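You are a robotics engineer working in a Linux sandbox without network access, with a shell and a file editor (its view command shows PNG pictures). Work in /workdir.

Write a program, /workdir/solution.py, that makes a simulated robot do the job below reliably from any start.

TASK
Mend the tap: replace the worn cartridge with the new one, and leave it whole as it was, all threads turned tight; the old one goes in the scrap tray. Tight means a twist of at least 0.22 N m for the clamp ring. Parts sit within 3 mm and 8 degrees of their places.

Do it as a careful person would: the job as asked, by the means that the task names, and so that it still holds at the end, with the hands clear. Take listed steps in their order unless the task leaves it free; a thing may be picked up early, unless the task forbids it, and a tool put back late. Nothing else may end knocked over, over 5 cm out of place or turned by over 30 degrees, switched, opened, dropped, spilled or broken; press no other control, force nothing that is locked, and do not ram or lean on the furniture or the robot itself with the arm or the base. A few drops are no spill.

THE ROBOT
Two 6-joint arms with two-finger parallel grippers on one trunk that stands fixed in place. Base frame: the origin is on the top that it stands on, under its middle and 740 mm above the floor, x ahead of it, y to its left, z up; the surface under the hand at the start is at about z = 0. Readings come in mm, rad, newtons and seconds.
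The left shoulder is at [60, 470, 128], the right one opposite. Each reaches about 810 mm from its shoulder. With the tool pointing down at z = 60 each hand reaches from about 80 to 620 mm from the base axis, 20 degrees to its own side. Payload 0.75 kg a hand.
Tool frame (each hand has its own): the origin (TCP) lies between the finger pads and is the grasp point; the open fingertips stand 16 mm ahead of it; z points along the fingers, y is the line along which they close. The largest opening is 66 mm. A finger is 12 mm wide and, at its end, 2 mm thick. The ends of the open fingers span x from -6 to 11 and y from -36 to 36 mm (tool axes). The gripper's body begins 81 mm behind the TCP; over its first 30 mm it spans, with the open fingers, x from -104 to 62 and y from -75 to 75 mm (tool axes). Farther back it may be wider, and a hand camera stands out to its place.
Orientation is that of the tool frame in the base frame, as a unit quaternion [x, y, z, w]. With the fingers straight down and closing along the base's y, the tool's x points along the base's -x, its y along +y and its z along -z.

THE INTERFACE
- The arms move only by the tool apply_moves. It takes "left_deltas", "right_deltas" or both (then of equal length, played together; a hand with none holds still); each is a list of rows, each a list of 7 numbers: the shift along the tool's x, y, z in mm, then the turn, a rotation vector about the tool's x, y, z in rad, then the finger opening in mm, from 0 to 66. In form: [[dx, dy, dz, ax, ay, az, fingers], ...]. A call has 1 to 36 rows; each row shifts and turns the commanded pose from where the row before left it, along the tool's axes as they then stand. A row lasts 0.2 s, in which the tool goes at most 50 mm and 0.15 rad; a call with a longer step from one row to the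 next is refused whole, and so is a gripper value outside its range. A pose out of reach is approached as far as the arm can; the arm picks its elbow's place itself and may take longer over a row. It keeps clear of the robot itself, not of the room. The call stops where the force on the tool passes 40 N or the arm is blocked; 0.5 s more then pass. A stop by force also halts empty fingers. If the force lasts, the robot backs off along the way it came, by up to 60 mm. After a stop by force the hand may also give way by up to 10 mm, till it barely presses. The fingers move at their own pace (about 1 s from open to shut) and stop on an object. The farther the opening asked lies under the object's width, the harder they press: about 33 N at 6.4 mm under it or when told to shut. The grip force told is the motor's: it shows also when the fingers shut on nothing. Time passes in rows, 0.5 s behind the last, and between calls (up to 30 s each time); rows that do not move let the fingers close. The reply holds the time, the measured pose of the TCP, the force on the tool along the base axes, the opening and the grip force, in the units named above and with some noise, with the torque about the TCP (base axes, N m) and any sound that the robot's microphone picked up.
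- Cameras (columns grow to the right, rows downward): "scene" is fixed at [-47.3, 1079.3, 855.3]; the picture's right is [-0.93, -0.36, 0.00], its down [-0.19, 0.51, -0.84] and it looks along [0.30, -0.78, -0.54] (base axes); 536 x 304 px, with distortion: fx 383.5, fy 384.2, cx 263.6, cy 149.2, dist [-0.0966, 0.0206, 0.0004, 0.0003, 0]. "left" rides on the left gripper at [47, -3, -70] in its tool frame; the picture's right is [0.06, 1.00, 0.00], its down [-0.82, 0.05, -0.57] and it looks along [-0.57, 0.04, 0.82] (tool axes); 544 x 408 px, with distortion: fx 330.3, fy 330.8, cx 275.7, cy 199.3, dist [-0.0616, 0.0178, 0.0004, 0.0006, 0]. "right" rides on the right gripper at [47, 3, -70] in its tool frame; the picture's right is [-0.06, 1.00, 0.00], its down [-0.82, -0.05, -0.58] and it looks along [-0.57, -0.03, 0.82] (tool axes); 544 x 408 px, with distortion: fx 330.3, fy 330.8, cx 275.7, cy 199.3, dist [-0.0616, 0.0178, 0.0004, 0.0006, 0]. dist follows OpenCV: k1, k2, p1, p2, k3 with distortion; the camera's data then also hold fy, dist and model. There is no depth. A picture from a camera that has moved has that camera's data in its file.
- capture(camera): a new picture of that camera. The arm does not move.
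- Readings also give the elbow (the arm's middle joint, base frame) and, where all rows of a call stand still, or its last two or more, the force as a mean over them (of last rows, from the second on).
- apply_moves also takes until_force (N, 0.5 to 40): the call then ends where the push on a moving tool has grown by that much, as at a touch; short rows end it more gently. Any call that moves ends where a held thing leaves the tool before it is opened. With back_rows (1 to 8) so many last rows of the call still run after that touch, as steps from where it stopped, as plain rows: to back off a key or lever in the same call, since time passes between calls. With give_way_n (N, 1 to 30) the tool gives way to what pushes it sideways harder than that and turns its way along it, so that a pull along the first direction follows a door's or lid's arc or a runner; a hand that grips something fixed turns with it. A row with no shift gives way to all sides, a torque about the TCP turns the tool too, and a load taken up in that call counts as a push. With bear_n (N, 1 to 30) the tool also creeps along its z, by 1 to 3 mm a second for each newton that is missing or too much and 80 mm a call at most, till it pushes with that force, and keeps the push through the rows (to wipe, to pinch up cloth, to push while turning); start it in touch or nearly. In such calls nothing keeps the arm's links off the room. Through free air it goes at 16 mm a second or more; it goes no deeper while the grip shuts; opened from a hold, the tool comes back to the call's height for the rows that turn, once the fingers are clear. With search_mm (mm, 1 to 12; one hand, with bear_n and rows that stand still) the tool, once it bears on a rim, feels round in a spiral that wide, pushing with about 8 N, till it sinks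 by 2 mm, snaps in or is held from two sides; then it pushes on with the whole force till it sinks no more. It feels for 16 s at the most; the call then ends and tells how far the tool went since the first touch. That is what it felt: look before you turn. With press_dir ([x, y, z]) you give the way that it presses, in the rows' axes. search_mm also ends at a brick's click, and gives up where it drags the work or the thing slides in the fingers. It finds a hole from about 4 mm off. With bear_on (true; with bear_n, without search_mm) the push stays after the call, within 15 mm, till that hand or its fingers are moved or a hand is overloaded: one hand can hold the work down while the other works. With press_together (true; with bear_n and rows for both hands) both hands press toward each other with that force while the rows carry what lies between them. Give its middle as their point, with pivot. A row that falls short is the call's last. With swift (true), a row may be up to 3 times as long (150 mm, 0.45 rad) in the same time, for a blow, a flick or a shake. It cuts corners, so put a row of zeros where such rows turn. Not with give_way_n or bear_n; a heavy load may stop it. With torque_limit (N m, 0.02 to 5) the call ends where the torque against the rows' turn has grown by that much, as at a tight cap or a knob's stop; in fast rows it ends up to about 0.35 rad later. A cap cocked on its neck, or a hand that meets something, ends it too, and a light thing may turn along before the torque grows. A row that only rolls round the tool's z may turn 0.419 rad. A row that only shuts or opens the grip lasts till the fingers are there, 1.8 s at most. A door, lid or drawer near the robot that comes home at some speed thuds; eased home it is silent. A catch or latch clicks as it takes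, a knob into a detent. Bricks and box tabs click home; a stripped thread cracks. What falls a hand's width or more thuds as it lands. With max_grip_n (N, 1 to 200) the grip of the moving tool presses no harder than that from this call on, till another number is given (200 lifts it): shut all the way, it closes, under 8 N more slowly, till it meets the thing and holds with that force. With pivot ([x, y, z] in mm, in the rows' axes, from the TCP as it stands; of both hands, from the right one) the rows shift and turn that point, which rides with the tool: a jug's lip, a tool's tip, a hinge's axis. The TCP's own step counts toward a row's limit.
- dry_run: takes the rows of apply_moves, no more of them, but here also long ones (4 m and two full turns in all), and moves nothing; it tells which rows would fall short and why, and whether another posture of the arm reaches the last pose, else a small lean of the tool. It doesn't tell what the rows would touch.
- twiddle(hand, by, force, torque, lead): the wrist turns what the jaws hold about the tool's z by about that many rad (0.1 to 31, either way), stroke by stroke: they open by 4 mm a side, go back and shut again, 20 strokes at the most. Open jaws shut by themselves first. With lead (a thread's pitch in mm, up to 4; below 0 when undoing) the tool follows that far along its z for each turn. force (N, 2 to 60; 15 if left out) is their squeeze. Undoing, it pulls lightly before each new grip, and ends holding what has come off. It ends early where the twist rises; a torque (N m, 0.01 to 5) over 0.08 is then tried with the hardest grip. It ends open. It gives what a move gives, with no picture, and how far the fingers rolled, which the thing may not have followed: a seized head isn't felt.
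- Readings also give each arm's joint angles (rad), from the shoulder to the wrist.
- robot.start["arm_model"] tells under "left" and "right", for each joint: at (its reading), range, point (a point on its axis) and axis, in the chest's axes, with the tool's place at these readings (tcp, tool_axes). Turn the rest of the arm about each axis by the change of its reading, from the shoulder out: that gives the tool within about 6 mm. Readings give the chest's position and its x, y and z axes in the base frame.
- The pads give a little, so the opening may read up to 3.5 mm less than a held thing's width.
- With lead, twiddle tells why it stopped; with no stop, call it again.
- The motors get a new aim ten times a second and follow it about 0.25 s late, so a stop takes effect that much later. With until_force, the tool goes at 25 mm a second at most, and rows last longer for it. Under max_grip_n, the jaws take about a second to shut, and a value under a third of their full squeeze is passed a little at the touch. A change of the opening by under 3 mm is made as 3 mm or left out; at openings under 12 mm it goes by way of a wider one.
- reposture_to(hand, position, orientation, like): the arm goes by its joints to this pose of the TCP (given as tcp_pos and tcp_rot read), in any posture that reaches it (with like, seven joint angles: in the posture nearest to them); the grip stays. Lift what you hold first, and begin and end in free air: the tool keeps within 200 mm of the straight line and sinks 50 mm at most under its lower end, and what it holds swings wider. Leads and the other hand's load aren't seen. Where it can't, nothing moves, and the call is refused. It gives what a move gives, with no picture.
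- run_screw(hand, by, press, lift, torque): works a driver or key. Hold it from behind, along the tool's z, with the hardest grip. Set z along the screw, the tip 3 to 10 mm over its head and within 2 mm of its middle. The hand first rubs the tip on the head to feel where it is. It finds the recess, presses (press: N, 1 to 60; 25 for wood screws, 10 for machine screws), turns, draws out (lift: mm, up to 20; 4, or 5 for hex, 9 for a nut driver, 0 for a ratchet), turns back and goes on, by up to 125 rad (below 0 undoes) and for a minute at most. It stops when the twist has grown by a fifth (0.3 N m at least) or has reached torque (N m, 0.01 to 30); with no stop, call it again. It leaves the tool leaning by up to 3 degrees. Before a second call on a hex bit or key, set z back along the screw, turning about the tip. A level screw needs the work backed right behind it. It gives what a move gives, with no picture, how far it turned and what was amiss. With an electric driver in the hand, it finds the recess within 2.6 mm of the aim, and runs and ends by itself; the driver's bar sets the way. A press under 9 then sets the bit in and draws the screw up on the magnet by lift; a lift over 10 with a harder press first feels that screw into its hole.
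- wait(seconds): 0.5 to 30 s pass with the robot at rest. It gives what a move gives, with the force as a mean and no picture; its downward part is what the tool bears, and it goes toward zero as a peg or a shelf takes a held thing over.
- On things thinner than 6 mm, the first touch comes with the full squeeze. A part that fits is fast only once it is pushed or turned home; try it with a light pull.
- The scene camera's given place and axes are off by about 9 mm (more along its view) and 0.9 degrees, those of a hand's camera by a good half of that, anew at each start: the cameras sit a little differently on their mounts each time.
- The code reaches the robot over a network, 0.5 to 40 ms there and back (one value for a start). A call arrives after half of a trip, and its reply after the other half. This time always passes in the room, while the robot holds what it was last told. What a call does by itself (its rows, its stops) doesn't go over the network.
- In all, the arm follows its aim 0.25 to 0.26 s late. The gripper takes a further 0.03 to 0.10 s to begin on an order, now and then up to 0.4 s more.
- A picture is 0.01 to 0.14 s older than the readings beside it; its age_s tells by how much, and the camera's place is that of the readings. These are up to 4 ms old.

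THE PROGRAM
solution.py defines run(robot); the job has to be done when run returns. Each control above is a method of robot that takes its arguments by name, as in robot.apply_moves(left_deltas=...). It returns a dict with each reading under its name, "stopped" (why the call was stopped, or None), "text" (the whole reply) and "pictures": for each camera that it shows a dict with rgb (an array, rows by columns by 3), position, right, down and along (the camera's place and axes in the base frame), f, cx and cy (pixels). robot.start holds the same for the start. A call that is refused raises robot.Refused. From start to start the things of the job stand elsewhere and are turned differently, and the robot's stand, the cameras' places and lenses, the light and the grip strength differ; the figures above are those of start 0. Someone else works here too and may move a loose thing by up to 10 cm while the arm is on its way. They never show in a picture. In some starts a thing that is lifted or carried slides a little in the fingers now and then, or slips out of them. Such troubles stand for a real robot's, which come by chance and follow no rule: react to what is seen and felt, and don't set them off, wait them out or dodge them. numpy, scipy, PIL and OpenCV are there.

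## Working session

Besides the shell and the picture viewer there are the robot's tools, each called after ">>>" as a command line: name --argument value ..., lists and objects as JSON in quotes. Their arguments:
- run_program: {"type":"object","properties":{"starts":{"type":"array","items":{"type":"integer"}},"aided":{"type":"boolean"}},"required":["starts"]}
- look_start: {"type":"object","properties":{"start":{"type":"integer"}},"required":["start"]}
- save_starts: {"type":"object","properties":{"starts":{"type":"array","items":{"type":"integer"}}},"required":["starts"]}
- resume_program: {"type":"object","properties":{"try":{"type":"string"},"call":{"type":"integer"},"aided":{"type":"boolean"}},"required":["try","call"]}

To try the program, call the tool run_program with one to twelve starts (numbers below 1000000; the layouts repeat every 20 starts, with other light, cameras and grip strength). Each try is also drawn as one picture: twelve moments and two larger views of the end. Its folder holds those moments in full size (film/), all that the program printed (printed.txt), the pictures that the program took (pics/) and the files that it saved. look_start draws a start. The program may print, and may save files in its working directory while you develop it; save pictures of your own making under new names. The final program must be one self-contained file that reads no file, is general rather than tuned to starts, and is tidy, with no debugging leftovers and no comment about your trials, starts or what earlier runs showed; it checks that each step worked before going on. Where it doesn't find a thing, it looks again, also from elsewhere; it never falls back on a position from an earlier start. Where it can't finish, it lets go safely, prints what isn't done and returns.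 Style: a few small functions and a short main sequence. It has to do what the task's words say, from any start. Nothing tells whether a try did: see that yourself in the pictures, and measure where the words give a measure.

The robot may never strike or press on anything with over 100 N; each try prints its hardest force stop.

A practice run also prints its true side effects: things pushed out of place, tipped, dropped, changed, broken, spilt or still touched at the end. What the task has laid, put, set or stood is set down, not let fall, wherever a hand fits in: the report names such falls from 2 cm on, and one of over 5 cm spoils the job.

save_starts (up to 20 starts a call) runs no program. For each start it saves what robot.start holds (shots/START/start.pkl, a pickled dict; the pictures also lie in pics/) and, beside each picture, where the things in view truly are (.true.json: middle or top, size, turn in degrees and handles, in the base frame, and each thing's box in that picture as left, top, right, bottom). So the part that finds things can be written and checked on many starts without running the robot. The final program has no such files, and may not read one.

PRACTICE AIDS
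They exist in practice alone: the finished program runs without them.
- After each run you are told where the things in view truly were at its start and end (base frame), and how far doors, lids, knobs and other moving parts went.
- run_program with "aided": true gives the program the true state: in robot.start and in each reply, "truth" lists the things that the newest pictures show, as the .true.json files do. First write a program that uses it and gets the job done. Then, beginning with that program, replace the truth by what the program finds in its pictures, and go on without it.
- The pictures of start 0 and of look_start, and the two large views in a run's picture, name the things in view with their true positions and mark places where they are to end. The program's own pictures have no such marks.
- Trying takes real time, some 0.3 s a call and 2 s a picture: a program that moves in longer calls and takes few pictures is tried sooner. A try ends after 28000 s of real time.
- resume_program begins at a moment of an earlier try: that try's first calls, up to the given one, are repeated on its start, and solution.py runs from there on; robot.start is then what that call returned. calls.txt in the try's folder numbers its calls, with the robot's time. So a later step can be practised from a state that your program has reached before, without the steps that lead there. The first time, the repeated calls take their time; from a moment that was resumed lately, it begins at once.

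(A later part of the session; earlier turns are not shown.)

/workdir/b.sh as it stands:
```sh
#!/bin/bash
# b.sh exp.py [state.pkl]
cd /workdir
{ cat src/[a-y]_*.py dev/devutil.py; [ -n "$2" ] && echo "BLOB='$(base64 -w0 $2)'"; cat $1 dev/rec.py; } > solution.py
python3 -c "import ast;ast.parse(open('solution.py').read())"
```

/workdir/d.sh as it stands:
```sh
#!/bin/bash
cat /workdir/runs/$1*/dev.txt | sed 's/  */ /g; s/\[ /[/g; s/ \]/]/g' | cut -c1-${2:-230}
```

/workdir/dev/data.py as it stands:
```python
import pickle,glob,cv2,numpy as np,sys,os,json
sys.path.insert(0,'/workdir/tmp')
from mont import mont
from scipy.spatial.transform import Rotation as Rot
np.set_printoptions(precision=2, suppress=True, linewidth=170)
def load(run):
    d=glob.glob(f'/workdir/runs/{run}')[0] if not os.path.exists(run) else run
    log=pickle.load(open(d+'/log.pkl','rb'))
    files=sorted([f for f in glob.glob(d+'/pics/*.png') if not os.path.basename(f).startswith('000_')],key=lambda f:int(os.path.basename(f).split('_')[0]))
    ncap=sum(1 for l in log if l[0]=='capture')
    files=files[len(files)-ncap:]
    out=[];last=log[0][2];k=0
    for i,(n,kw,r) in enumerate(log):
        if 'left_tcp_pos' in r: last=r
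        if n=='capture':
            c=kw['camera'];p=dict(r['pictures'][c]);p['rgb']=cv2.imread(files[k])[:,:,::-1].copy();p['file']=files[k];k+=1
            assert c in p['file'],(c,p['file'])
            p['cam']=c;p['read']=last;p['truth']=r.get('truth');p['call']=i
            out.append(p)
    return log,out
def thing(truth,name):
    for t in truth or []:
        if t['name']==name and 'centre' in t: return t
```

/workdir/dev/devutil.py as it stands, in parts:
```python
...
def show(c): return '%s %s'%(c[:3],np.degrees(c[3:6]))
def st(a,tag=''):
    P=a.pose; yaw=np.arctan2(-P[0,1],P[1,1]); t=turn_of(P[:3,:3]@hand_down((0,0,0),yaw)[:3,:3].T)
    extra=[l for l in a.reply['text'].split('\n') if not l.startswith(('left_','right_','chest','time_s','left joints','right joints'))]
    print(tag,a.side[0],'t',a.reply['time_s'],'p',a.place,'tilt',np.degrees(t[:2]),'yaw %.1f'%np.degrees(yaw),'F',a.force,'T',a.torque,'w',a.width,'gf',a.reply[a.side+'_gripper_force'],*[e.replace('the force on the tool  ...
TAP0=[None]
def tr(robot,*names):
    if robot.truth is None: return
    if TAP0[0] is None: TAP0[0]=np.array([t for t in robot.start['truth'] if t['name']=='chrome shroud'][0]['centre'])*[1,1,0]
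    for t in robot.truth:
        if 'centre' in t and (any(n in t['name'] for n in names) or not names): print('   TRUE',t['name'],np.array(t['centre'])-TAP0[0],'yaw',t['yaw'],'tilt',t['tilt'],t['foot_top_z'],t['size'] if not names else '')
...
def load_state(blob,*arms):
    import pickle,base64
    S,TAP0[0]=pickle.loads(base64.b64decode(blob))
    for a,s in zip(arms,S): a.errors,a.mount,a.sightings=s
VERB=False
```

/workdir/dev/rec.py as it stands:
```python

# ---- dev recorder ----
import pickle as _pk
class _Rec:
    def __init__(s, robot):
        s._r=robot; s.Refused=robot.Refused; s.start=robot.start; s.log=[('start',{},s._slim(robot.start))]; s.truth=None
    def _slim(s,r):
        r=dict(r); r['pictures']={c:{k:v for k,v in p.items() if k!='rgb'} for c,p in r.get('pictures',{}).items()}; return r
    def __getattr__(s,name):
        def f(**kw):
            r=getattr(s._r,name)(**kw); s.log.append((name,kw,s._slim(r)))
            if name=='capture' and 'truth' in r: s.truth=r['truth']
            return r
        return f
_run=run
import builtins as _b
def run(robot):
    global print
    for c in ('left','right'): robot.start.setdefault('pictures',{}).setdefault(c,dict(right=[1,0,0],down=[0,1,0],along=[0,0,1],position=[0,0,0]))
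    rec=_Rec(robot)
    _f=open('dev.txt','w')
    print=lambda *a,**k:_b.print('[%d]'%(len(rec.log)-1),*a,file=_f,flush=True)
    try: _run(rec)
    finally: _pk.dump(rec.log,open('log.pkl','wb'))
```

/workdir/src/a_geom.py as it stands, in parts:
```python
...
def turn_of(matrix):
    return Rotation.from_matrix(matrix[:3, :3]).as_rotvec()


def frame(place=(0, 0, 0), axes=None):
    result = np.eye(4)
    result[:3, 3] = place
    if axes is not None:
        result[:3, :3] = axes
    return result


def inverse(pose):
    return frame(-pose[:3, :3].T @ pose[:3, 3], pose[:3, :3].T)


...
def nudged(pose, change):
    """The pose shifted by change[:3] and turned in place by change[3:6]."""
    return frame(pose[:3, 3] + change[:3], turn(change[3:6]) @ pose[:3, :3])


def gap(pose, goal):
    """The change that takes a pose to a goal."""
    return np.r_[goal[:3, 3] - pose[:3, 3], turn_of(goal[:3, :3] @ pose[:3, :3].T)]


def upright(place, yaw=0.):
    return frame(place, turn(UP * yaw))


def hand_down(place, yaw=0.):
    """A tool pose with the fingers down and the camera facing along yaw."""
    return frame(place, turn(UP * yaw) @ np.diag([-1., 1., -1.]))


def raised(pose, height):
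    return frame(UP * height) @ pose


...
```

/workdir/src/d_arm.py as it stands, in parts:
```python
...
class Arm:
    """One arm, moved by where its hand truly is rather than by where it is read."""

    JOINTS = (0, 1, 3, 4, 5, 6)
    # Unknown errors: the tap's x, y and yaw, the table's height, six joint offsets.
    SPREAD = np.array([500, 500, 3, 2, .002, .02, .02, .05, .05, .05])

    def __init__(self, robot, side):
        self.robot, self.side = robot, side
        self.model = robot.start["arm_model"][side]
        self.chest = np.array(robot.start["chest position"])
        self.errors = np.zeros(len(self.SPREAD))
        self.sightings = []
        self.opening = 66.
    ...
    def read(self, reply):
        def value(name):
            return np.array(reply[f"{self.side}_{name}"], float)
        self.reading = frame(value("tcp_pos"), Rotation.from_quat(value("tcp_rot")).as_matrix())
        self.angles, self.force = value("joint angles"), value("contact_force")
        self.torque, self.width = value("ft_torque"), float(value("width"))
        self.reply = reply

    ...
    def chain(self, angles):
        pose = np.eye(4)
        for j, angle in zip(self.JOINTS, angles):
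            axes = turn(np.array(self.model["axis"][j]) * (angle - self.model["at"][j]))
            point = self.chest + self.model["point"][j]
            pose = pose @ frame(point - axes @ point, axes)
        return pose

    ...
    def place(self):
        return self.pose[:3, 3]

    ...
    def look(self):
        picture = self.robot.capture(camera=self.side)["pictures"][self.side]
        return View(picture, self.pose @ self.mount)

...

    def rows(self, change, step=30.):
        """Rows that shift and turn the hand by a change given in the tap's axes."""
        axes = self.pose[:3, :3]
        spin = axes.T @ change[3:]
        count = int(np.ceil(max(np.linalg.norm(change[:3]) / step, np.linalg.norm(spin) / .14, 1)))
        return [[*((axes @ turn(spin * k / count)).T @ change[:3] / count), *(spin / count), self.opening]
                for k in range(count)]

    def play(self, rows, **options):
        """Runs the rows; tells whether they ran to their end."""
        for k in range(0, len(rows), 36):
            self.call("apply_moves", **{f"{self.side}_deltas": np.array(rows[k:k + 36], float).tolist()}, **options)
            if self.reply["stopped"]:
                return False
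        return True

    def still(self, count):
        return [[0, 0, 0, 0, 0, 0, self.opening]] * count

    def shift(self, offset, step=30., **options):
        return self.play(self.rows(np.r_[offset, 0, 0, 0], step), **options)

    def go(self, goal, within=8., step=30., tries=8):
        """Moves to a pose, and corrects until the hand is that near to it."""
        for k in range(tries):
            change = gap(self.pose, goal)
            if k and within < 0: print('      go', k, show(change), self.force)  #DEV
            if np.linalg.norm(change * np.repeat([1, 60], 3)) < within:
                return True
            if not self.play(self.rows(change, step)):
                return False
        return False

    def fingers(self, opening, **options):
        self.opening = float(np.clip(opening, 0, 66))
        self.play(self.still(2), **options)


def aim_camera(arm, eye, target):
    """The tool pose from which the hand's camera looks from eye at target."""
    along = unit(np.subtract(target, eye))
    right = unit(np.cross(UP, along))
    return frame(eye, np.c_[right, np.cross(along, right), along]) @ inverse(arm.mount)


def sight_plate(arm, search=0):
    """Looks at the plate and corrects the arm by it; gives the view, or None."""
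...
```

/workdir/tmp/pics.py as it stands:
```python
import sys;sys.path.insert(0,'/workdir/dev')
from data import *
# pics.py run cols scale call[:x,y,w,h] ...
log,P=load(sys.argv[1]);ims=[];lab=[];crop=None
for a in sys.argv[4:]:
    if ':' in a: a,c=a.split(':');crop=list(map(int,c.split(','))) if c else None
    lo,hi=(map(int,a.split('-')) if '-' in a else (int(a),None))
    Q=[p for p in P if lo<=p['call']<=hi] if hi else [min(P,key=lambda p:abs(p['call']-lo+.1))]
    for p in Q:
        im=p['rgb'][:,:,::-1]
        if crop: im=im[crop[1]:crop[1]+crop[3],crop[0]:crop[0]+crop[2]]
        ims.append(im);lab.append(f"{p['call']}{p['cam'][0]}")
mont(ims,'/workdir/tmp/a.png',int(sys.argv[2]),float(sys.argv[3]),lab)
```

View /workdir/tmp/a.png

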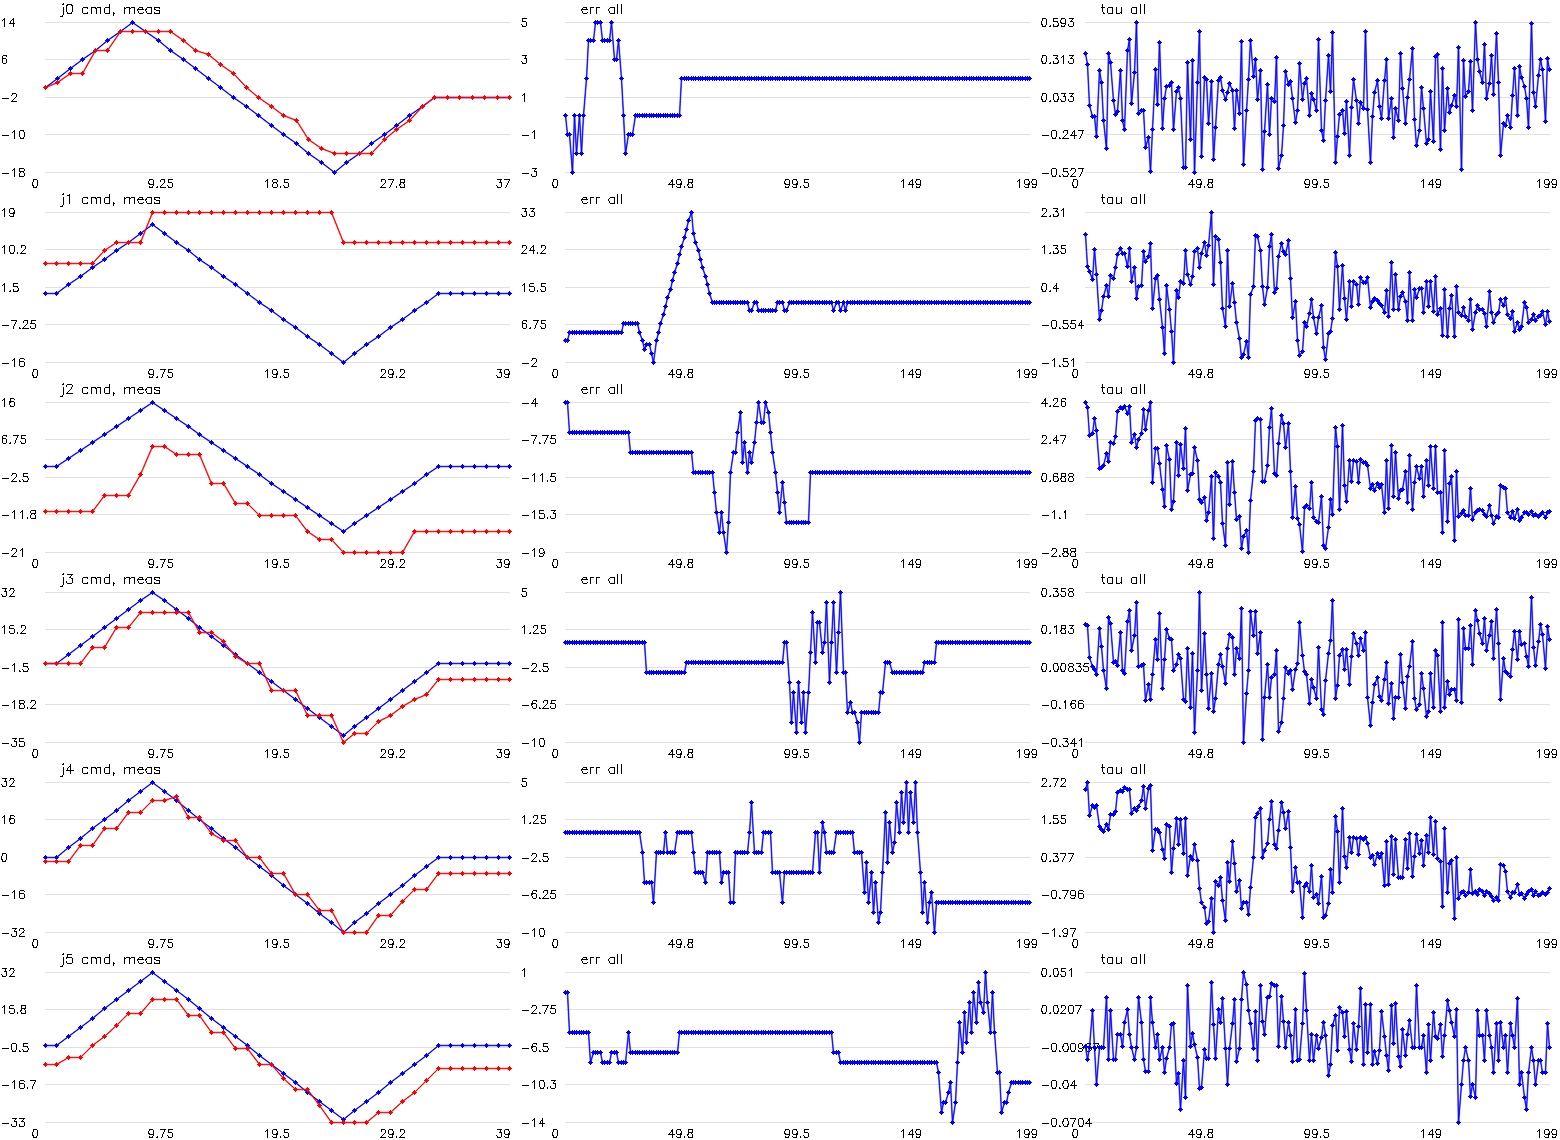

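```bash
cd /workdir; cat > dev/e8.py <<'E'
def run(robot):
    L=Arm(robot,'left')
    m=L.model; T0=frame(L.chest+m['tcp'],Rotation.from_matrix(np.array(m['tool_axes']).T).as_matrix())
    fk=lambda q:L.chain(q)@T0
    def loop(goal,lift,amp,n):
        q=L.angles[list(L.JOINTS)]; P=L.pose
        via=raised(goal@inverse(fk(q))@fk(q+amp*np.array([.012,0,0,-.025,0,.025])),lift)
        way=[P]+[nudged(P,gap(P,via)*k/2) for k in(1,2)]+[via]+[nudged(via,gap(via,goal)*k/n) for k in range(1,n+1)]
        D=[inverse(a)@b for a,b in zip(way,way[1:])]
        L.play([[*d[:3,3],*turn_of(d),66] for d in D]+L.still(1)); return gap(goal,via)
    for lift,amp,n,pos in((24,1,2,(300,200,170)),(24,1,4,(350,180,170)),(35,1.5,3,(150,-30,190)),(24,1,8,(150,0,190))):
        goal=hand_down(pos,0); L.shift((0,0,260-L.place[2])); L.go(raised(goal,60)); print(lift,amp,n)
        for k in range(5):
            v=loop(goal,lift,amp,n); print('  ',show(gap(goal,L.pose)))
        print('via',show(v))
        for k in range(3):
            L.shift((0,0,-10),5); print('   d10',show(gap(raised(goal,-10*k-10),L.pose)),L.force)
        for k in range(4):
            L.shift((0,0,-3),1.5); print('   d3',show(gap(raised(goal,-3*k-33),L.pose)),L.force)
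E
./b.sh dev/e8.py
```

```text
(no output)
```

>>> run_program --starts '[1]' --aided true

```text
start 1: the program ran to its end; ended at 81 s after 58 calls; force stops 0; side effects: none; picture: runs/011_start1/film.png
truly, at the start (base frame, mm): new cartridge middle [292.0, -30.0, 33.0], turned 141.0 degrees; tap lever middle [270.0, 100.0, 157.0], turned -90.0 degrees; chrome shroud middle [300.0, 100.0, 115.0], turned -90.0 degrees; scrap tray top [145.0, -19.0, 4.0], turned -69.0 degrees; leaflet middle [630.0, 228.0, 133.0], turned -93.0 degrees; scrap tray middle [145.0, -19.0, 13.0], turned -69.0 degrees
truly, at the end (base frame, mm): new cartridge middle [292.0, -30.0, 33.0], turned 141.0 degrees; tap lever middle [270.0, 100.0, 157.0], turned -90.0 degrees; chrome shroud middle [300.0, 100.0, 115.0], turned -90.0 degrees; scrap tray top [145.0, -19.0, 4.0], turned -69.0 degrees; scrap tray middle [145.0, -19.0, 13.0], turned -69.0 degrees
```

```bash
cd /workdir; ./d.sh 011
```

```text
[2] 24 1 2
[3] [-0.7 0.2 7.2] [-0.69 -1.15 -0.34]
[4] [0.4 0.6 -0.2] [-0.11 0.34 0.23]
[5] [-0.1 -0.3 0.2] [0.23 -0.23 -0.]
[6] [-1.3 -0.4 -1.7] [-0.11 0.46 -0.11]
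[7] [1.4 -0.1 -0.1] [0. -0.23 0.11]
[7] via [0.44 0.37 24.03] [0.92 -1.06 0.47]
[8] d10 [1.5 -0.5 1.] [-0.23 -0.34 0.11] [0.7 -1.1 4.6]
[9] d10 [1.9 0. 1.4] [-0.23 -0.34 0.11] [0.5 -1.6 5.3]
[10] d10 [1.9 -0.3 1.2] [-0.23 -0.34 0.11] [0.3 -1.3 5.]
[11] d3 [2.1 0. 1.4] [-0.23 -0.34 0.11] [-0.2 -0.9 5.2]
[12] d3 [1.5 0.1 0.9] [-0.11 -0.34 0.11] [1.4 -1.4 5.4]
[13] d3 [1.6 -0.1 1.7] [-0.23 -0.34 0.11] [0.1 -1.7 4.1]
[14] d3 [1.5 0.1 1.1] [-0.11 -0.34 0.11] [-0.1 -1.2 4.7]
[17] 24 1 4
[18] [2.1 -1.2 2.4] [0.11 -0.34 0.34]
[19] [-0.7 -0.5 -1.6] [0.23 0.46 -0.23]
[20] [0.5 0.1 -3.] [-0. 0.34 -0.23]
[21] [-0.2 0.1 -0.7] [0. -0. 0.23]
[22] [0.4 0.4 0.2] [-0.11 0. 0.23]
[22] via [0.04 -0.01 24.05] [0.98 -1.02 0.54]
[23] d10 [0.4 0.8 2.7] [-0.34 -0.23 0.23] [3.3 -4.4 4.2]
[24] d10 [0.9 0.4 5.4] [-0.57 -0.46 0.23] [1.2 -1.2 4.7]
[25] d10 [0.5 0.6 5.2] [-0.57 -0.46 0.23] [0.8 -0.6 4.8]
[26] d3 [0.4 0.6 5.9] [-0.57 -0.46 0.23] [0.4 -1.1 5.]
[27] d3 [0.7 0.5 5.8] [-0.57 -0.46 0.23] [1.3 -1.8 4.4]
[28] d3 [0.8 -0.1 5.8] [-0.57 -0.57 0.23] [1.8 -1.5 4.4]
[29] d3 [0.5 0.5 5.5] [-0.46 -0.46 0.23] [2.3 -1.4 4.2]
[31] 35 1.5 3
[32] [1.3 -2.2 -11.1] [1.15 -0.34 0.11]
[33] [-1.1 0.1 0.2] [-0.23 -0.11 0.34]
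[34] [-0.2 0.3 -0.3] [0.34 0.23 -0.23]
[35] [0.2 -0.7 0.5] [-0. -0.11 -0.11]
[36] [0.4 -0.4 0.3] [-0.23 -0. -0.11]
[36] via [-1.7 -0.35 35.16] [0.32 -2.1 1.41]
[37] d10 [0.7 -0.5 0.5] [-0.11 0. 0.] [3.6 -23.2 5.5]
[38] d10 [0.4 -0. 0.5] [-0.11 -0. -0.] [3.5 -21.5 4.7]
[39] d10 [0.8 -0.5 1.7] [-0.34 -0. -0.11] [3.6 -20.1 3.5]
[40] d3 [0.6 0.3 0.7] [-0.11 -0. -0.11] [2.1 -21.5 3.]
[41] d3 [0.6 -0.2 1.3] [-0.34 -0. -0.11] [3.3 -21.2 3.]
[42] d3 [0.8 -0.6 3.5] [-0.46 0. -0.11] [3.2 -18.5 4.4]
[43] d3 [0.4 -0.1 2.6] [-0.34 -0. -0.11] [3. -19.1 3.5]
[46] 24 1 8
[47] [0.5 0. 1.3] [-0.11 -0.46 0.46]
[48] [-0.1 -0. 1.2] [-0.23 0.23 -0.]
[49] [0.2 0.3 2.7] [-0.11 -0. -0.34]
[50] [-0.5 -0. -0.5] [-0.11 0.11 0.23]
[51] [0.5 0.3 2.8] [-0.11 -0.11 -0.23]
[51] via [-0.74 -0.16 24.05] [0.24 -1.41 0.8]
[52] d10 [0.7 -0.1 4.5] [-0.23 -0.11 -0.23] [0.9 -9.4 4.4]
[53] d10 [0.7 0.1 3.3] [-0.11 -0.11 -0.23] [1.1 -9.2 4.1]
[54] d10 [0.5 -0.4 5.2] [-0.23 -0.11 -0.23] [1.7 -7.2 3.9]
[55] d3 [0.6 0.2 5.1] [-0.23 -0.11 -0.23] [2.6 -8.1 5.3]
[56] d3 [0.7 -0.3 5.6] [-0.34 -0.11 -0.23] [1.5 -6.9 4.7]
[57] d3 [0.6 0. 5.1] [-0.23 -0.11 -0.23] [0.8 -7.1 4.3]
[58] d3 [0.4 0.5 5.1] [-0.23 -0.11 -0.23] [1.1 -6.8 3.2]
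```

```bash
cd /workdir; python3 - <<'E'
s=open('src/d_arm.py').read()
a=s.index("    def rows(self");b=s.index("    def play(self")
s=s[:a]+'''    def rows(self, poses, step=30., spin=.14):
        """Rows that take the hand from where it is through the poses."""
        rows, here = [], self.pose
        for pose in poses:
            change = gap(here, pose)
            count = int(np.ceil(max(np.linalg.norm(change[:3]) / step, np.linalg.norm(change[3:]) / spin, 1)))
            for _ in range(count):
                there = nudged(here, change / count)
                row = inverse(here) @ there
                rows.append([*row[:3, 3], *turn_of(row), self.opening])
                here = there
        return rows

'''+s[b:]
a=s.index("    def shift(self");b=s.index("    def fingers(self")
s=s[:a]+'''    def shift(self, offset, step=30., **options):
        return self.play(self.rows([frame(offset) @ self.pose], step), **options)

    def go(self, goal, within=8., step=30., tries=3):
        """Moves to a pose, and corrects until the hand is that near to it."""
        for _ in range(tries):
            if np.linalg.norm(gap(self.pose, goal) * np.repeat([1, 60], 3)) < within:
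                return True
            if not self.play(self.rows([goal], step)):
                return False
        return False

    def settle(self, goal, within=.6, level=2.5, tries=6):
        """Comes down onto a pose with every joint moving the same way as always, so that
        friction and play leave the hand at the same spot each time."""
        for k in range(tries):
            angles = self.angles[list(self.JOINTS)]
            swing = self.chain(angles + self.BACK_OFF) @ inverse(self.chain(angles))
            aim = nudged(self.pose, gap(self.pose, goal) * (1 if k < 2 else .6))
            above = raised(aim @ inverse(self.reading) @ swing @ self.reading, 35)
            self.play(self.rows([above, above, aim], 12) + self.still(1))
            miss = gap(self.pose, goal)
            if np.hypot(*miss[:2]) < within and abs(miss[2]) < level and np.linalg.norm(miss[3:]) < .02 * within:
                break
        if VERB: print('   settle', k + 1, show(miss))  #DEV

'''+s[b:]
s=s.replace("    JOINTS = (0, 1, 3, 4, 5, 6)\n","    JOINTS = (0, 1, 3, 4, 5, 6)\n    BACK_OFF = np.array([.016, 0, 0, -.034, 0, .034])\n")
open('src/d_arm.py','w').write(s)
E
tail -1 runs/009*/calls.txt
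cat > dev/e9.py <<'E'
def run(robot):
    L,R=Arm(robot,'left'),Arm(robot,'right'); load_state(BLOB,L,R)
    R.shift((0,-150,120))
    L.go(hand_down((0,0,200))); yaw=np.radians(141+90-360)
    L.opening=34; L.go(hand_down((-8,-130,200),yaw)); L.look()
    L.settle(hand_down((-8,-130,100),yaw)); L.look()
    L.settle(hand_down((-8,-130,61),yaw)); st(L); L.look(); L.fingers(0); st(L,'grip'); L.look(); tr(robot,'new')
    held=inverse(L.pose)@upright((-8+1.5*np.cos(yaw),-130+1.5*np.sin(yaw),0),yaw)
    L.shift((0,0,140),15); L.go(hand_down((0,0,200))); L.look(); st(L); tr(robot,'new')
    R.go(aim_camera(R,(10,-200,160),(0,0,100)))
    for dx,dy,a in((0,0,0),(1.5,0,0),(-1.5,0,0),(0,1.5,0),(0,-1.5,0),(3,0,0),(-3,0,0),(0,3,0),(0,-3,0),(0,0,8),(0,0,-8)):
        L.settle(upright((dx,dy,120),np.radians(a))@inverse(held)); st(L,f'try {dx} {dy} {a}'); R.look(); tr(robot,'new')
        L.shift((0,0,-22),4); st(L,'   down'); R.look(); tr(robot,'new')
        if (dx,dy,a)==(0,0,0):
            for k in range(4): L.shift((0,0,-6),3); st(L,'   down'); L.look(); tr(robot,'new')
        L.shift((0,0,220-L.place[2]),8)
E
./b.sh dev/e9.py runs/009_start1/state.pkl
```

```text
326 260.6 s capture
```

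>>> resume_program --try "009_start1" --call 326 --aided true

```text
start 1: the program ran to its end; ended at 412 s after 110 calls; force stops 0; side effects: monobloc cartridge is still touched; picture: runs/012_start1/film.png
truly, at the start (base frame, mm): new cartridge middle [292.0, -30.0, 33.0], turned 141.0 degrees; tap lever middle [270.0, 100.0, 157.0], turned -90.0 degrees; chrome shroud middle [300.0, 100.0, 115.0], turned -90.0 degrees; scrap tray top [145.0, -19.0, 4.0], turned -69.0 degrees; leaflet middle [630.0, 228.0, 133.0], turned -93.0 degrees; scrap tray middle [145.0, -19.0, 13.0], turned -69.0 degrees
truly, at the end (base frame, mm): new cartridge middle [299.0, 101.0, 191.0], turned -88.0 degrees; tap lever middle [251.0, 230.0, 18.0], turned -91.0 degrees; clamp ring middle [203.0, 309.0, 17.0], turned -165.0 degrees; chrome shroud middle [282.0, 309.0, 23.0], turned -90.0 degrees; worn cartridge middle [144.0, 3.0, 37.0], turned -93.0 degrees; scrap tray top [145.0, -19.0, 4.0], turned -69.0 degrees; scrap tray middle [145.0, -19.0, 13.0], turned -69.0 degrees; leaflet middle [630.0, 228.0, 133.0], turned -93.0 degrees
```

```bash
cd /workdir; ./d.sh 012 | sed 's/ T \[[^]]*\]//; s/ gf [0-9.]*//; s/ l t [0-9.]*//; s/new cartridge//'
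```

```text
[15] p [-7.83 -129.65 60.33] tilt [-0.19 0.14] yaw -129.1 F [0.7 -3.7 5.] w 34.1
[17] grip p [-8.42 -129.16 58.05] tilt [-0.09 0.19] yaw -129.0 F [2.6 -5.8 4.9] w 16.4
[18] TRUE  [-10. -130. 34.] yaw 150.0 tilt 2 [0.0, 68.0] 
[22] p [-1.86 1.21 195.13] tilt [0.42 0.31] yaw 0.3 F [1.7 -4.2 -5.4] w 16.4
[22] TRUE  [1. 1. 171.] yaw -80.0 tilt 2 [137.0, 205.0] 
[30] try 0 0 0 p [-1.78 -0.51 179.12] tilt [-0.25 -0.28] yaw 0.1 F [1.8 -3.1 4.4] w 16.4
[31] TRUE  [1. -1. 155.] yaw -80.0 tilt 1 [122.0, 189.0] 
[32] down p [-1.65 -1.76 166.63] tilt [-1.16 -0.75] yaw 0.1 F [-0.1 -1.8 17.1] w 16.4
[33] TRUE  [1. -3. 143.] yaw -80.0 tilt 0 [110.0, 177.0] 
[34] down p [-0.84 -2.26 166.57] tilt [-1.73 -0.88] yaw 0.1 F [0.3 -1.4 23.1] w 16.4
[35] TRUE  [2. -3. 143.] yaw -80.0 tilt 0 [110.0, 177.0] 
[36] down p [0.08 -3.24 163.72] tilt [-2.19 -1.23] yaw 0.1 F [0. 0.2 27.3] w 16.6
[37] TRUE  [3. -4. 143.] yaw -80.0 tilt 0 [110.0, 177.0] 
[38] down p [0.18 -3.34 162.] tilt [-2.53 -1.35] yaw 0.1 F [-0.5 -2.1 33.1] w 16.4
[39] TRUE  [3. -4. 143.] yaw -80.0 tilt 0 [110.0, 177.0] 
[40] down p [1.02 -4.33 161.82] tilt [-3.1 -1.82] yaw 0.1 F [0.4 -2.2 39.9] w 16.4
[41] TRUE  [3. -5. 143.] yaw -80.0 tilt 1 [110.0, 177.0] 
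[44] try 1.5 0 0 p [-0.28 -1.12 177.28] tilt [-0.15 0.08] yaw 0.0 F [3. -6.3 4.4] w 16.4
[45] TRUE  [2. -2. 159.] yaw -80.0 tilt 1 [125.0, 192.0] 
[46] down p [0.43 -1.17 161.62] tilt [-0.6 -0.17] yaw -0.0 F [3.2 -5.1 12.6] w 16.4
[47] TRUE  [3. -2. 143.] yaw -80.0 tilt 1 [109.0, 177.0] 
[53] try -1.5 0 0 p [-3.95 -0.89 178.24] tilt [0.1 -0.16] yaw 0.0 F [6.8 -10.1 2.7] w 16.4
[54] TRUE  [-2. -1. 160.] yaw -80.0 tilt 1 [126.0, 193.0] 
[55] down p [-2.93 -1.04 161.19] tilt [-0.46 -0.52] yaw 0.1 F [2.8 -5.2 4.2] w 16.4
[56] TRUE  [-1. -2. 143.] yaw -80.0 tilt 2 [109.0, 177.0] 
[60] try 0 1.5 0 p [-1.88 0.67 178.75] tilt [-0.14 -0.16] yaw 0.4 F [5.7 -9.3 4.2] w 16.4
[61] TRUE  [0. 0. 160.] yaw -79.0 tilt 1 [127.0, 194.0] 
[62] down p [-1.57 0.43 161.78] tilt [-0.82 -0.52] yaw 0.3 F [2. -4.5 5.5] w 16.4
[63] TRUE  [1. 0. 143.] yaw -79.0 tilt 2 [109.0, 177.0] 
[67] try 0 -1.5 0 p [-1.93 -2.11 178.13] tilt [-0.37 -0.16] yaw 0.0 F [1. -1. 4.3] w 16.4
[68] TRUE  [0. -3. 160.] yaw -80.0 tilt 1 [126.0, 193.0] 
[69] down p [-0.33 -3.05 161.68] tilt [-0.82 -0.52] yaw -0.0 F [2.6 -4.9 15.3] w 16.4
[70] TRUE  [2. -4. 143.] yaw -80.0 tilt 1 [110.0, 177.0] 
[73] try 3 0 0 p [1.13 -1.13 178.27] tilt [-0.16 -0.04] yaw -0.2 F [1.2 -1.4 4.1] w 16.4
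[74] TRUE  [3. -2. 160.] yaw -80.0 tilt 0 [126.0, 193.0] 
[75] down p [1.74 -2.06 161.54] tilt [-0.5 -0.16] yaw -0.3 F [3. -5.4 14.9] w 16.4
[76] TRUE  [4. -3. 143.] yaw -80.0 tilt 0 [110.0, 177.0] 
[79] try -3 0 0 p [-4.62 -1. 178.63] tilt [-0.13 -0.39] yaw -0.1 F [6.1 -10.6 3.7] w 16.4
[80] TRUE  [-2. -1. 160.] yaw -80.0 tilt 1 [127.0, 193.0] 
[81] down p [-3.72 -1.03 161.96] tilt [-0.69 -0.75] yaw -0.1 F [2.5 -4.7 2.5] w 16.4
[82] TRUE  [-1. -2. 143.] yaw -80.0 tilt 1 [110.0, 177.0] 
[85] try 0 3 0 p [-1.49 1.78 178.23] tilt [-0.26 -0.27] yaw 0.0 F [5.1 -9.2 3.] w 16.4
[86] TRUE  [1. 1. 160.] yaw -80.0 tilt 1 [126.0, 193.0] 
[87] down p [-0.88 1.92 162.09] tilt [-0.71 -0.51] yaw 0.1 F [3.2 -4.9 5.5] w 16.4
[88] TRUE  [1. 1. 143.] yaw -80.0 tilt 1 [110.0, 177.0] 
[92] try 0 -3 0 p [-1.92 -4.18 177.46] tilt [-0.02 -0.28] yaw -0.1 F [1.1 -2.9 3.2] w 16.4
[93] TRUE  [0. -5. 159.] yaw -80.0 tilt 1 [125.0, 192.0] 
[94] down p [-0.79 -4.63 161.8] tilt [-0.47 -0.4] yaw -0.3 F [1.5 -4.6 17.5] w 16.4
[95] TRUE  [1. -5. 143.] yaw -80.0 tilt 0 [110.0, 177.0] 
[99] try 0 0 8 p [-1.74 -1.6 178.54] tilt [-0.23 -0.25] yaw 8.1 F [6.7 -11.5 3.] w 16.4
[100] TRUE  [0. -2. 160.] yaw -72.0 tilt 0 [126.0, 193.0] 
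[101] down p [-1.34 -1.94 161.78] tilt [-0.77 -0.64] yaw 8.1 F [3.3 -6.3 5.4] w 16.4
[102] TRUE  [1. -3. 143.] yaw -72.0 tilt 1 [110.0, 177.0] 
[106] try 0 0 -8 p [-2.28 -0.3 179.03] tilt [-0.29 -0.31] yaw -8.3 F [2.6 -6. 3.] w 16.4
[107] TRUE  [0. -1. 161.] yaw -88.0 tilt 0 [127.0, 194.0] 
[108] down p [-1.77 -0.35 161.69] tilt [-0.76 -0.52] yaw -8.3 F [1.9 -3.1 8.9] w 16.4
[109] TRUE  [1. -1. 143.] yaw -88.0 tilt 1 [110.0, 177.0] 
```

```bash
cd /workdir; python3 tmp/pics.py 012_start1 3 1.5 5:130,0,300,300 11 16 18 22 31:130,100,300,300
```

```text
(no output)
```

View /workdir/tmp/a.png

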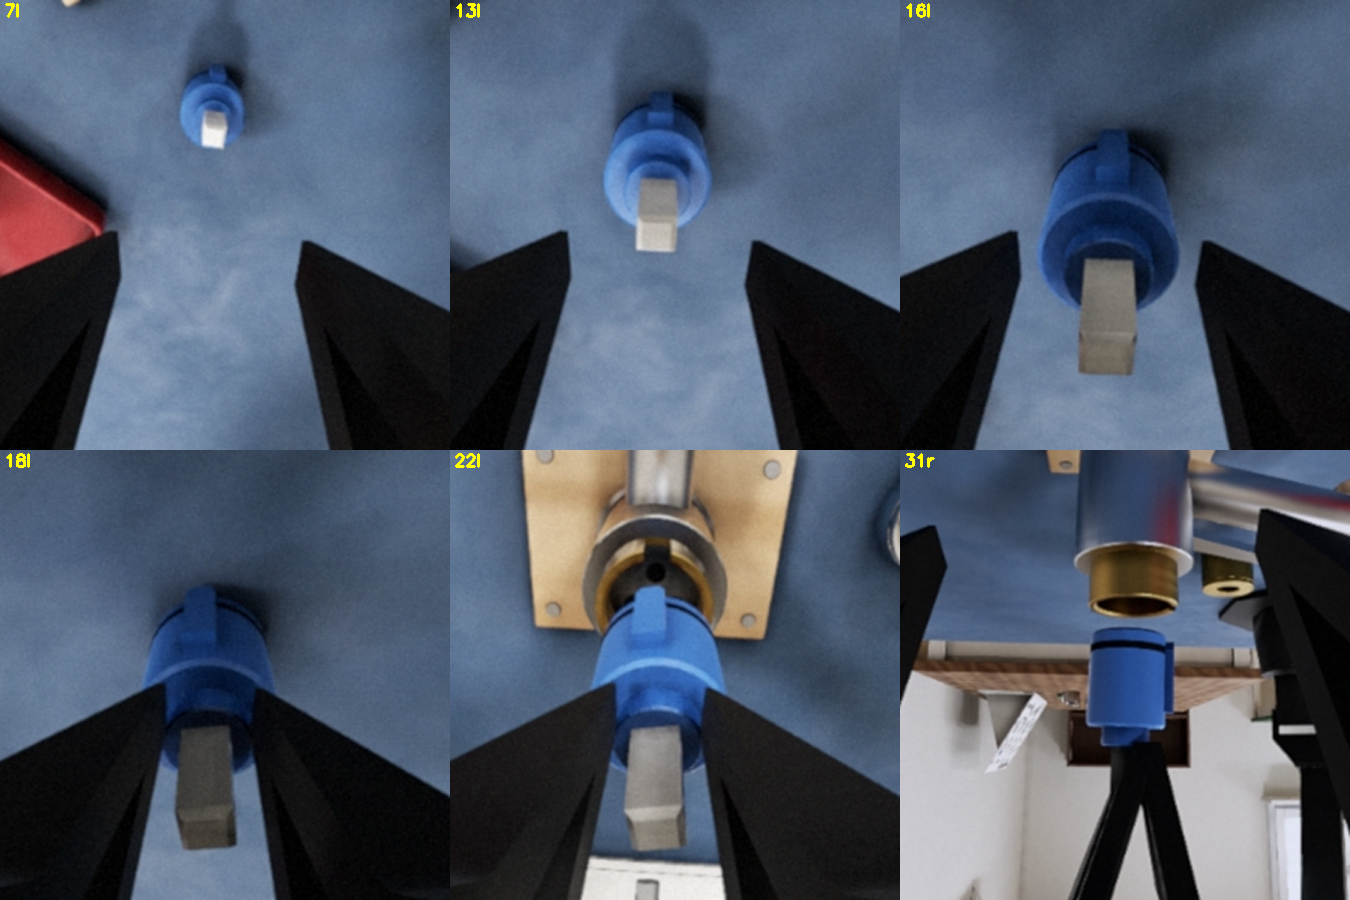

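```bash
cd /workdir; cat >> dev/devutil.py <<'E'
MID={'new':(-1.5,0,33.25),'worn':(-1.5,0,33.25),'lever':(-30,0,18),'shroud':(0,0,23),'ring':(0,0,17),'tray':(0,0,12.5)}
def true_pose(truth,name,tap=None):
    for t in truth or []:
        if name in t['name'] and 'centre' in t:
            return upright(np.array(t['centre'])-(TAP0[0] if tap is None else tap),np.radians(t['yaw']+90))@frame(-np.array(MID[name])),t['tilt']
    return None,None
def tp(robot,name):
    P,t=true_pose(robot.truth,name)
    return 'none' if P is None else '%s yaw %.0f tilt %d'%(P[:3,3].round(1),np.degrees(turn_of(P)[2]),t)
E
cat > dev/e9.py <<'E'
def run(robot):
    L,R=Arm(robot,'left'),Arm(robot,'right'); load_state(BLOB,L,R)
    R.shift((0,-150,120))
    L.go(hand_down((0,0,200))); yaw=np.radians(141+90-360)
    L.opening=34; L.go(hand_down((-8,-130,200),yaw)); L.look()
    P=true_pose(robot.truth,'new')[0]
    L.go(P@hand_down((3,0,100)))
    L.settle(P@hand_down((3,0,63)),level=1); st(L); L.look(); L.fingers(0); st(L,'grip'); L.look(); tr(robot,'new')
    L.shift((0,0,140),15); L.go(hand_down((0,0,200))); L.look(); st(L); tr(robot,'new')
    R.go(aim_camera(R,(10,-190,150),(0,0,115)))
    H=[]
    for k in range(4):
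        L.settle(hand_down((2+k*.3,k*.3,182)),2); L.look(); H.append(inverse(L.pose)@true_pose(robot.truth,'new')[0]); print(H[-1][:3,3],tp(robot,'new'))
    held=frame(np.mean(H,0)[:3,3],np.diag([-1,1,-1]))
    for dx,dy,a in((0,0,0),(1,0,0),(-1,0,0),(0,1,0),(0,-1,0),(2,0,0),(-2,0,0),(0,2,0),(0,-2,0),(0,0,5),(0,0,-5)):
        L.settle(upright((dx,dy,116),np.radians(a))@inverse(held)); R.look(); print(f'try {dx} {dy} {a}',(L.pose@held)[:3,3],tp(robot,'new'))
        L.shift((0,0,-17),4); R.look(); print('      down',(L.pose@held)[:3,3],L.force,tp(robot,'new'))
        if (dx,dy,a)==(0,0,0):
            for k in range(3): L.shift((0,0,-6),3); L.look(); print('      down',(L.pose@held)[:3,3],L.force,tp(robot,'new'),L.reply.get('heard'))
        L.shift((0,0,210-L.place[2]),8)
E
./b.sh dev/e9.py runs/009_start1/state.pkl
```

```text
(no output)
```

>>> resume_program --try "009_start1" --call 326 --aided true

```text
start 1: the program ran to its end; ended at 408 s after 112 calls; force stops 0; side effects: monobloc cartridge is still touched; picture: runs/013_start1/film.png
truly, at the start (base frame, mm): new cartridge middle [292.0, -30.0, 33.0], turned 141.0 degrees; tap lever middle [270.0, 100.0, 157.0], turned -90.0 degrees; chrome shroud middle [300.0, 100.0, 115.0], turned -90.0 degrees; scrap tray top [145.0, -19.0, 4.0], turned -69.0 degrees; leaflet middle [630.0, 228.0, 133.0], turned -93.0 degrees; scrap tray middle [145.0, -19.0, 13.0], turned -69.0 degrees
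truly, at the end (base frame, mm): new cartridge middle [297.0, 103.0, 170.0], turned -95.0 degrees; tap lever middle [251.0, 230.0, 18.0], turned -91.0 degrees; clamp ring middle [203.0, 309.0, 17.0], turned -165.0 degrees; chrome shroud middle [282.0, 309.0, 23.0], turned -90.0 degrees; worn cartridge middle [144.0, 3.0, 37.0], turned -93.0 degrees; scrap tray top [145.0, -19.0, 4.0], turned -69.0 degrees; scrap tray middle [145.0, -19.0, 13.0], turned -69.0 degrees; leaflet middle [630.0, 228.0, 133.0], turned -93.0 degrees
```

```bash
cd /workdir; ./d.sh 013 | sed 's/ T \[[^]]*\]//; s/ gf [0-9.]*//; s/ l t [0-9.]*//; s/new cartridge//'
```

```text
[12] p [-10.94 -133.76 63.62] tilt [-0.12 0.02] yaw -128.8 F [2.7 -8.4 3.1] w 34.1
[14] grip p [-11.05 -133.54 61.32] tilt [-0.12 0.02] yaw -128.8 F [4.5 -11.7 4.1] w 7.8
[15] TRUE  [-8. -130. 33.] yaw 141.0 tilt 0 [0.0, 67.0] 
[19] p [-1.38 1.09 196.72] tilt [-0.04 0.42] yaw 0.3 F [3.4 -6.2 -3.2] w 7.8
[19] TRUE  [-6. 1. 169.] yaw -89.0 tilt 0 [136.0, 202.0] 
[27] [2.44 -0.22 60.73] [-0.5 1. 120.8] yaw 0 tilt 0
[29] [2.27 -0.47 60.8] [0.5 -1. 121.8] yaw 0 tilt 0
[31] [2.85 -0.16 60.83] [0.5 0. 122.8] yaw 0 tilt 0
[34] [1.98 -0.44 60.37] [0.5 0. 120.8] yaw 0 tilt 0
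[36] try 0 0 0 [-0.27 0.15 113.82] [-0.5 0. 113.8] yaw 0 tilt 0
[38] down [0.08 -0.59 102.08] [3.4 -6.9 9.5] [-0.5 0. 101.8] yaw 0 tilt 0
[40] down [0.08 -0.6 98.17] [0.7 -2.5 6.9] [-0.5 0. 98.8] yaw 0 tilt 0 None
[42] down [0.1 -0.69 94.85] [0.1 -1.2 10.1] [-0.5 0. 94.8] yaw 0 tilt 0 None
[44] down [0.41 -1. 92.02] [1.1 -2.4 17.5] [0.5 0. 91.8] yaw 0 tilt 0 None
[48] try 1 0 0 [1.25 -0.52 115.47] [1.5 -1. 114.8] yaw 0 tilt 1
[50] down [0.6 -0.82 108.22] [1.4 -4. 14.7] [0.5 0. 107.8] yaw 0 tilt 1
[54] try -1 0 0 [-0.71 -0.07 116.96] [-0.5 0. 116.8] yaw 0 tilt 0
[56] down [0.32 -0.58 102.74] [0.1 -1.2 7.5] [-0.5 0. 102.8] yaw 0 tilt 0
[60] try 0 1 0 [0.24 1.44 116.07] [0.5 1. 115.8] yaw 0 tilt 0
[62] down [0.12 0.07 103.95] [5.1 -9.6 7.3] [-0.5 0. 103.8] yaw 0 tilt 1
[70] try 0 -1 0 [0.18 -0.8 116.76] [0.5 -1. 116.8] yaw 0 tilt 1
[72] down [0.19 -0.89 103.14] [0.9 0.5 9.3] [0.5 -1. 102.8] yaw 0 tilt 1
[76] try 2 0 0 [2.25 -0.41 115.39] [2.5 0. 114.8] yaw 0 tilt 0
[78] down [2.36 -1.56 109.88] [1. -3.9 16.6] [2.5 -1. 109.8] yaw 1 tilt 1
[82] try -2 0 0 [-1.61 -0.34 115.86] [-1.5 0. 115.8] yaw 0 tilt 1
[84] down [-0.13 -0.76 103.82] [0.7 -2.5 8.6] [-0.5 0. 103.8] yaw 0 tilt 1
[91] try 0 2 0 [-0.16 1.68 116.59] [0.5 2. 116.8] yaw 0 tilt 1
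[93] down [-0.55 0.32 103.97] [5.4 -8.5 7.4] [-0.5 0. 103.8] yaw 0 tilt 1
[97] try 0 -2 0 [0.05 -2.23 117.64] [0.5 -2. 117.8] yaw 0 tilt 2
[99] down [1.64 -3.63 109.94] [1.3 -3.1 19.6] [1.5 -3. 109.8] yaw 0 tilt 1
[103] try 0 0 5 [0.52 0.43 114.1] [0.5 0.1 113.8] yaw 5 tilt 0
[105] down [0.44 0.01 102.38] [2.7 -4.2 10.6] [0.5 0.1 102.8] yaw 4 tilt 1
[109] try 0 0 -5 [-0.05 -0.32 115.45] [-0.5 -0.1 115.8] yaw -5 tilt 0
[111] down [0.48 -0.24 103.52] [3.8 -5.7 8.3] [0.5 -0.1 103.8] yaw -5 tilt 0
```

```bash
cd /workdir; cat > dev/e10.py <<'E'
def pick(robot,L,name,z,yaw=None):
    L.look(); P=true_pose(robot.truth,name)[0]
    if yaw is not None: P=upright(P[:3,3],yaw)
    L.opening=66; L.go(P@hand_down((3,0,215))); L.look(); L.go(P@hand_down((3,0,z+50))); L.look()
    L.settle(P@hand_down((3,0,z)),level=2); L.look(); L.fingers(0); st(L,'grip'); L.look()
    L.shift((0,0,185),15); L.go(hand_down((0,0,185+z))); L.look()
    H=[]
    for k in range(3):
        L.settle(hand_down((2+k*.3,k*.3,z+168)),2); L.look(); H.append(inverse(L.pose)@true_pose(robot.truth,name)[0])
    print(name,np.mean(H,0)[:3,3],tp(robot,name))
    return frame(np.mean(H,0)[:3,3],np.diag([-1,1,-1]))
def run(robot):
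    L,R=Arm(robot,'left'),Arm(robot,'right'); load_state(BLOB,L,R); L.opening=0
    L.play(L.still(4),bear_n=15,search_mm=4); st(L,'search'); L.look(); print(tp(robot,'new'))
    L.play(L.still(10),bear_n=20); st(L,'bear'); L.look(); print(tp(robot,'new'))
    L.fingers(30); L.shift((0,0,70)); L.look(); print(tp(robot,'new'))
    L.go(hand_down((-97,209,215)))
    name='ring'; held=pick(robot,L,name,28,0)
    for dx,dy,a in((0,0,0),(1.5,0,0),(-1.5,0,0),(0,1.5,0),(0,-1.5,0),(-3,0,0),(0,3,0),(0,0,0)):
        L.settle(upright((dx,dy,165),np.radians(a))@inverse(held)); R.look(); print(f'try {dx} {dy} {a}',(L.pose@held)[:3,3],tp(robot,name))
        L.shift((0,0,-80),4,until_force=12); R.look(); print('      down',(L.pose@held)[:3,3],L.force,tp(robot,name))
        L.shift((0,0,205-L.place[2]),8)
E
./b.sh dev/e10.py runs/009_start1/state.pkl
```

```text
(no output)
```

>>> resume_program --try "013_start1" --call 404 --aided true

```text
start 1: the program ran to its end; ended at 510 s after 86 calls; force stops 0; side effects: monobloc nut is still touched; picture: runs/014_start1/film.png
truly, at the start (base frame, mm): new cartridge middle [292.0, -30.0, 33.0], turned 141.0 degrees; tap lever middle [270.0, 100.0, 157.0], turned -90.0 degrees; chrome shroud middle [300.0, 100.0, 115.0], turned -90.0 degrees; scrap tray top [145.0, -19.0, 4.0], turned -69.0 degrees; leaflet middle [630.0, 228.0, 133.0], turned -93.0 degrees; scrap tray middle [145.0, -19.0, 13.0], turned -69.0 degrees
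truly, at the end (base frame, mm): new cartridge middle [299.0, 100.0, 125.0], turned -90.0 degrees; tap lever middle [251.0, 230.0, 18.0], turned -91.0 degrees; clamp ring middle [300.0, 100.0, 184.0], turned -165.0 degrees; chrome shroud middle [282.0, 309.0, 23.0], turned -90.0 degrees; worn cartridge middle [144.0, 3.0, 37.0], turned -93.0 degrees; scrap tray top [145.0, -19.0, 4.0], turned -69.0 degrees; scrap tray middle [145.0, -19.0, 13.0], turned -69.0 degrees; leaflet middle [630.0, 228.0, 133.0], turned -93.0 degrees
```

```bash
cd /workdir; ./d.sh 014 500
```

```text
[1] search l t 377.9 p [-2.6 2.56 158.28] tilt [-3.14 -0.53] yaw -0.2 F [0.8 -2.6 2.7] T [0.04 0.19 -0.02] w 7.8 gf 32.8 the left tool went since the first touch: [-6.5, 2.6, -12.4] stopped in row 4 (left hand): it sank and bears again, or is held from two sides; the commanded pose is now the measured one
[2] [-3.5 1. 98.8] yaw 0 tilt 7
[3] bear l t 380.4 p [0.83 1.71 151.59] tilt [-4.38 -1.49] yaw 0.2 F [-0.7 2.7 25.1] T [0.83 0.62 0.03] w 8.1 gf 33.3
[4] [-0.5 0. 92.8] yaw 0 tilt 2
[7] [-0.5 1. 92.8] yaw 0 tilt 3
[19] grip l t 397.0 p [-94.56 208.52 28.29] tilt [-0.02 0.31] yaw -0.1 F [1.1 -1.6 9.3] T [0.08 0.41 -0.01] w 43.4 gf 33.1
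[30] ring [3.59 -0.45 28.17] [0. 0. 167.] yaw -75 tilt 0
[32] try 0 0 0 [0.33 -0.46 165.02] [0. 0. 165.] yaw -75 tilt 0
[34] down [1.47 -0.17 121.15] [-4. 5.9 -3.4] [1. 0. 121.] yaw -75 tilt 4
[38] try 1.5 0 0 [1.52 -0.27 163.35] [1. 0. 163.] yaw -75 tilt 4
[40] down [2.06 0.23 120.52] [-4.6 6.5 -2.8] [2. 1. 121.] yaw -76 tilt 5
[46] try -1.5 0 0 [-2.12 -0.16 164.93] [-2. 0. 165.] yaw -75 tilt 5
[48] down [-1.03 -1.08 109.74] [-4.3 5.4 -4.] [-1. -1. 110.] yaw -75 tilt 1
[52] try 0 1.5 0 [0.48 1.31 165.48] [0. 1. 166.] yaw -75 tilt 1
[54] down [2.45 0.32 119.74] [-3.7 6.4 -3.1] [2. 1. 120.] yaw -76 tilt 5
[61] try 0 -1.5 0 [0.6 -1.25 165.69] [0. -1. 166.] yaw -75 tilt 6
[63] down [-0.04 -0.38 124.63] [-7.4 11. -5.9] [0. 0. 125.] yaw -75 tilt 6
[69] try -3 0 0 [-2.85 0.21 166.71] [-3. 0. 167.] yaw -75 tilt 6
[71] down [-1.67 -2.28 109.17] [-2.5 4.6 -1.5] [-2. -2. 110.] yaw -75 tilt 0
[76] try 0 3 0 [0.06 3.43 165.49] [0. 3. 166.] yaw -75 tilt 1
[78] down [0.24 -0.49 101.61] [-2.1 3.1 0.] [0. 0. 102.] yaw -75 tilt 0
[83] try 0 0 0 [-0.4 -0.43 166.96] [-1. 0. 167.] yaw -75 tilt 1
[85] down [0.83 -2.33 109.31] [0.5 0.7 2.2] [0. -2. 110.] yaw -75 tilt 1
```

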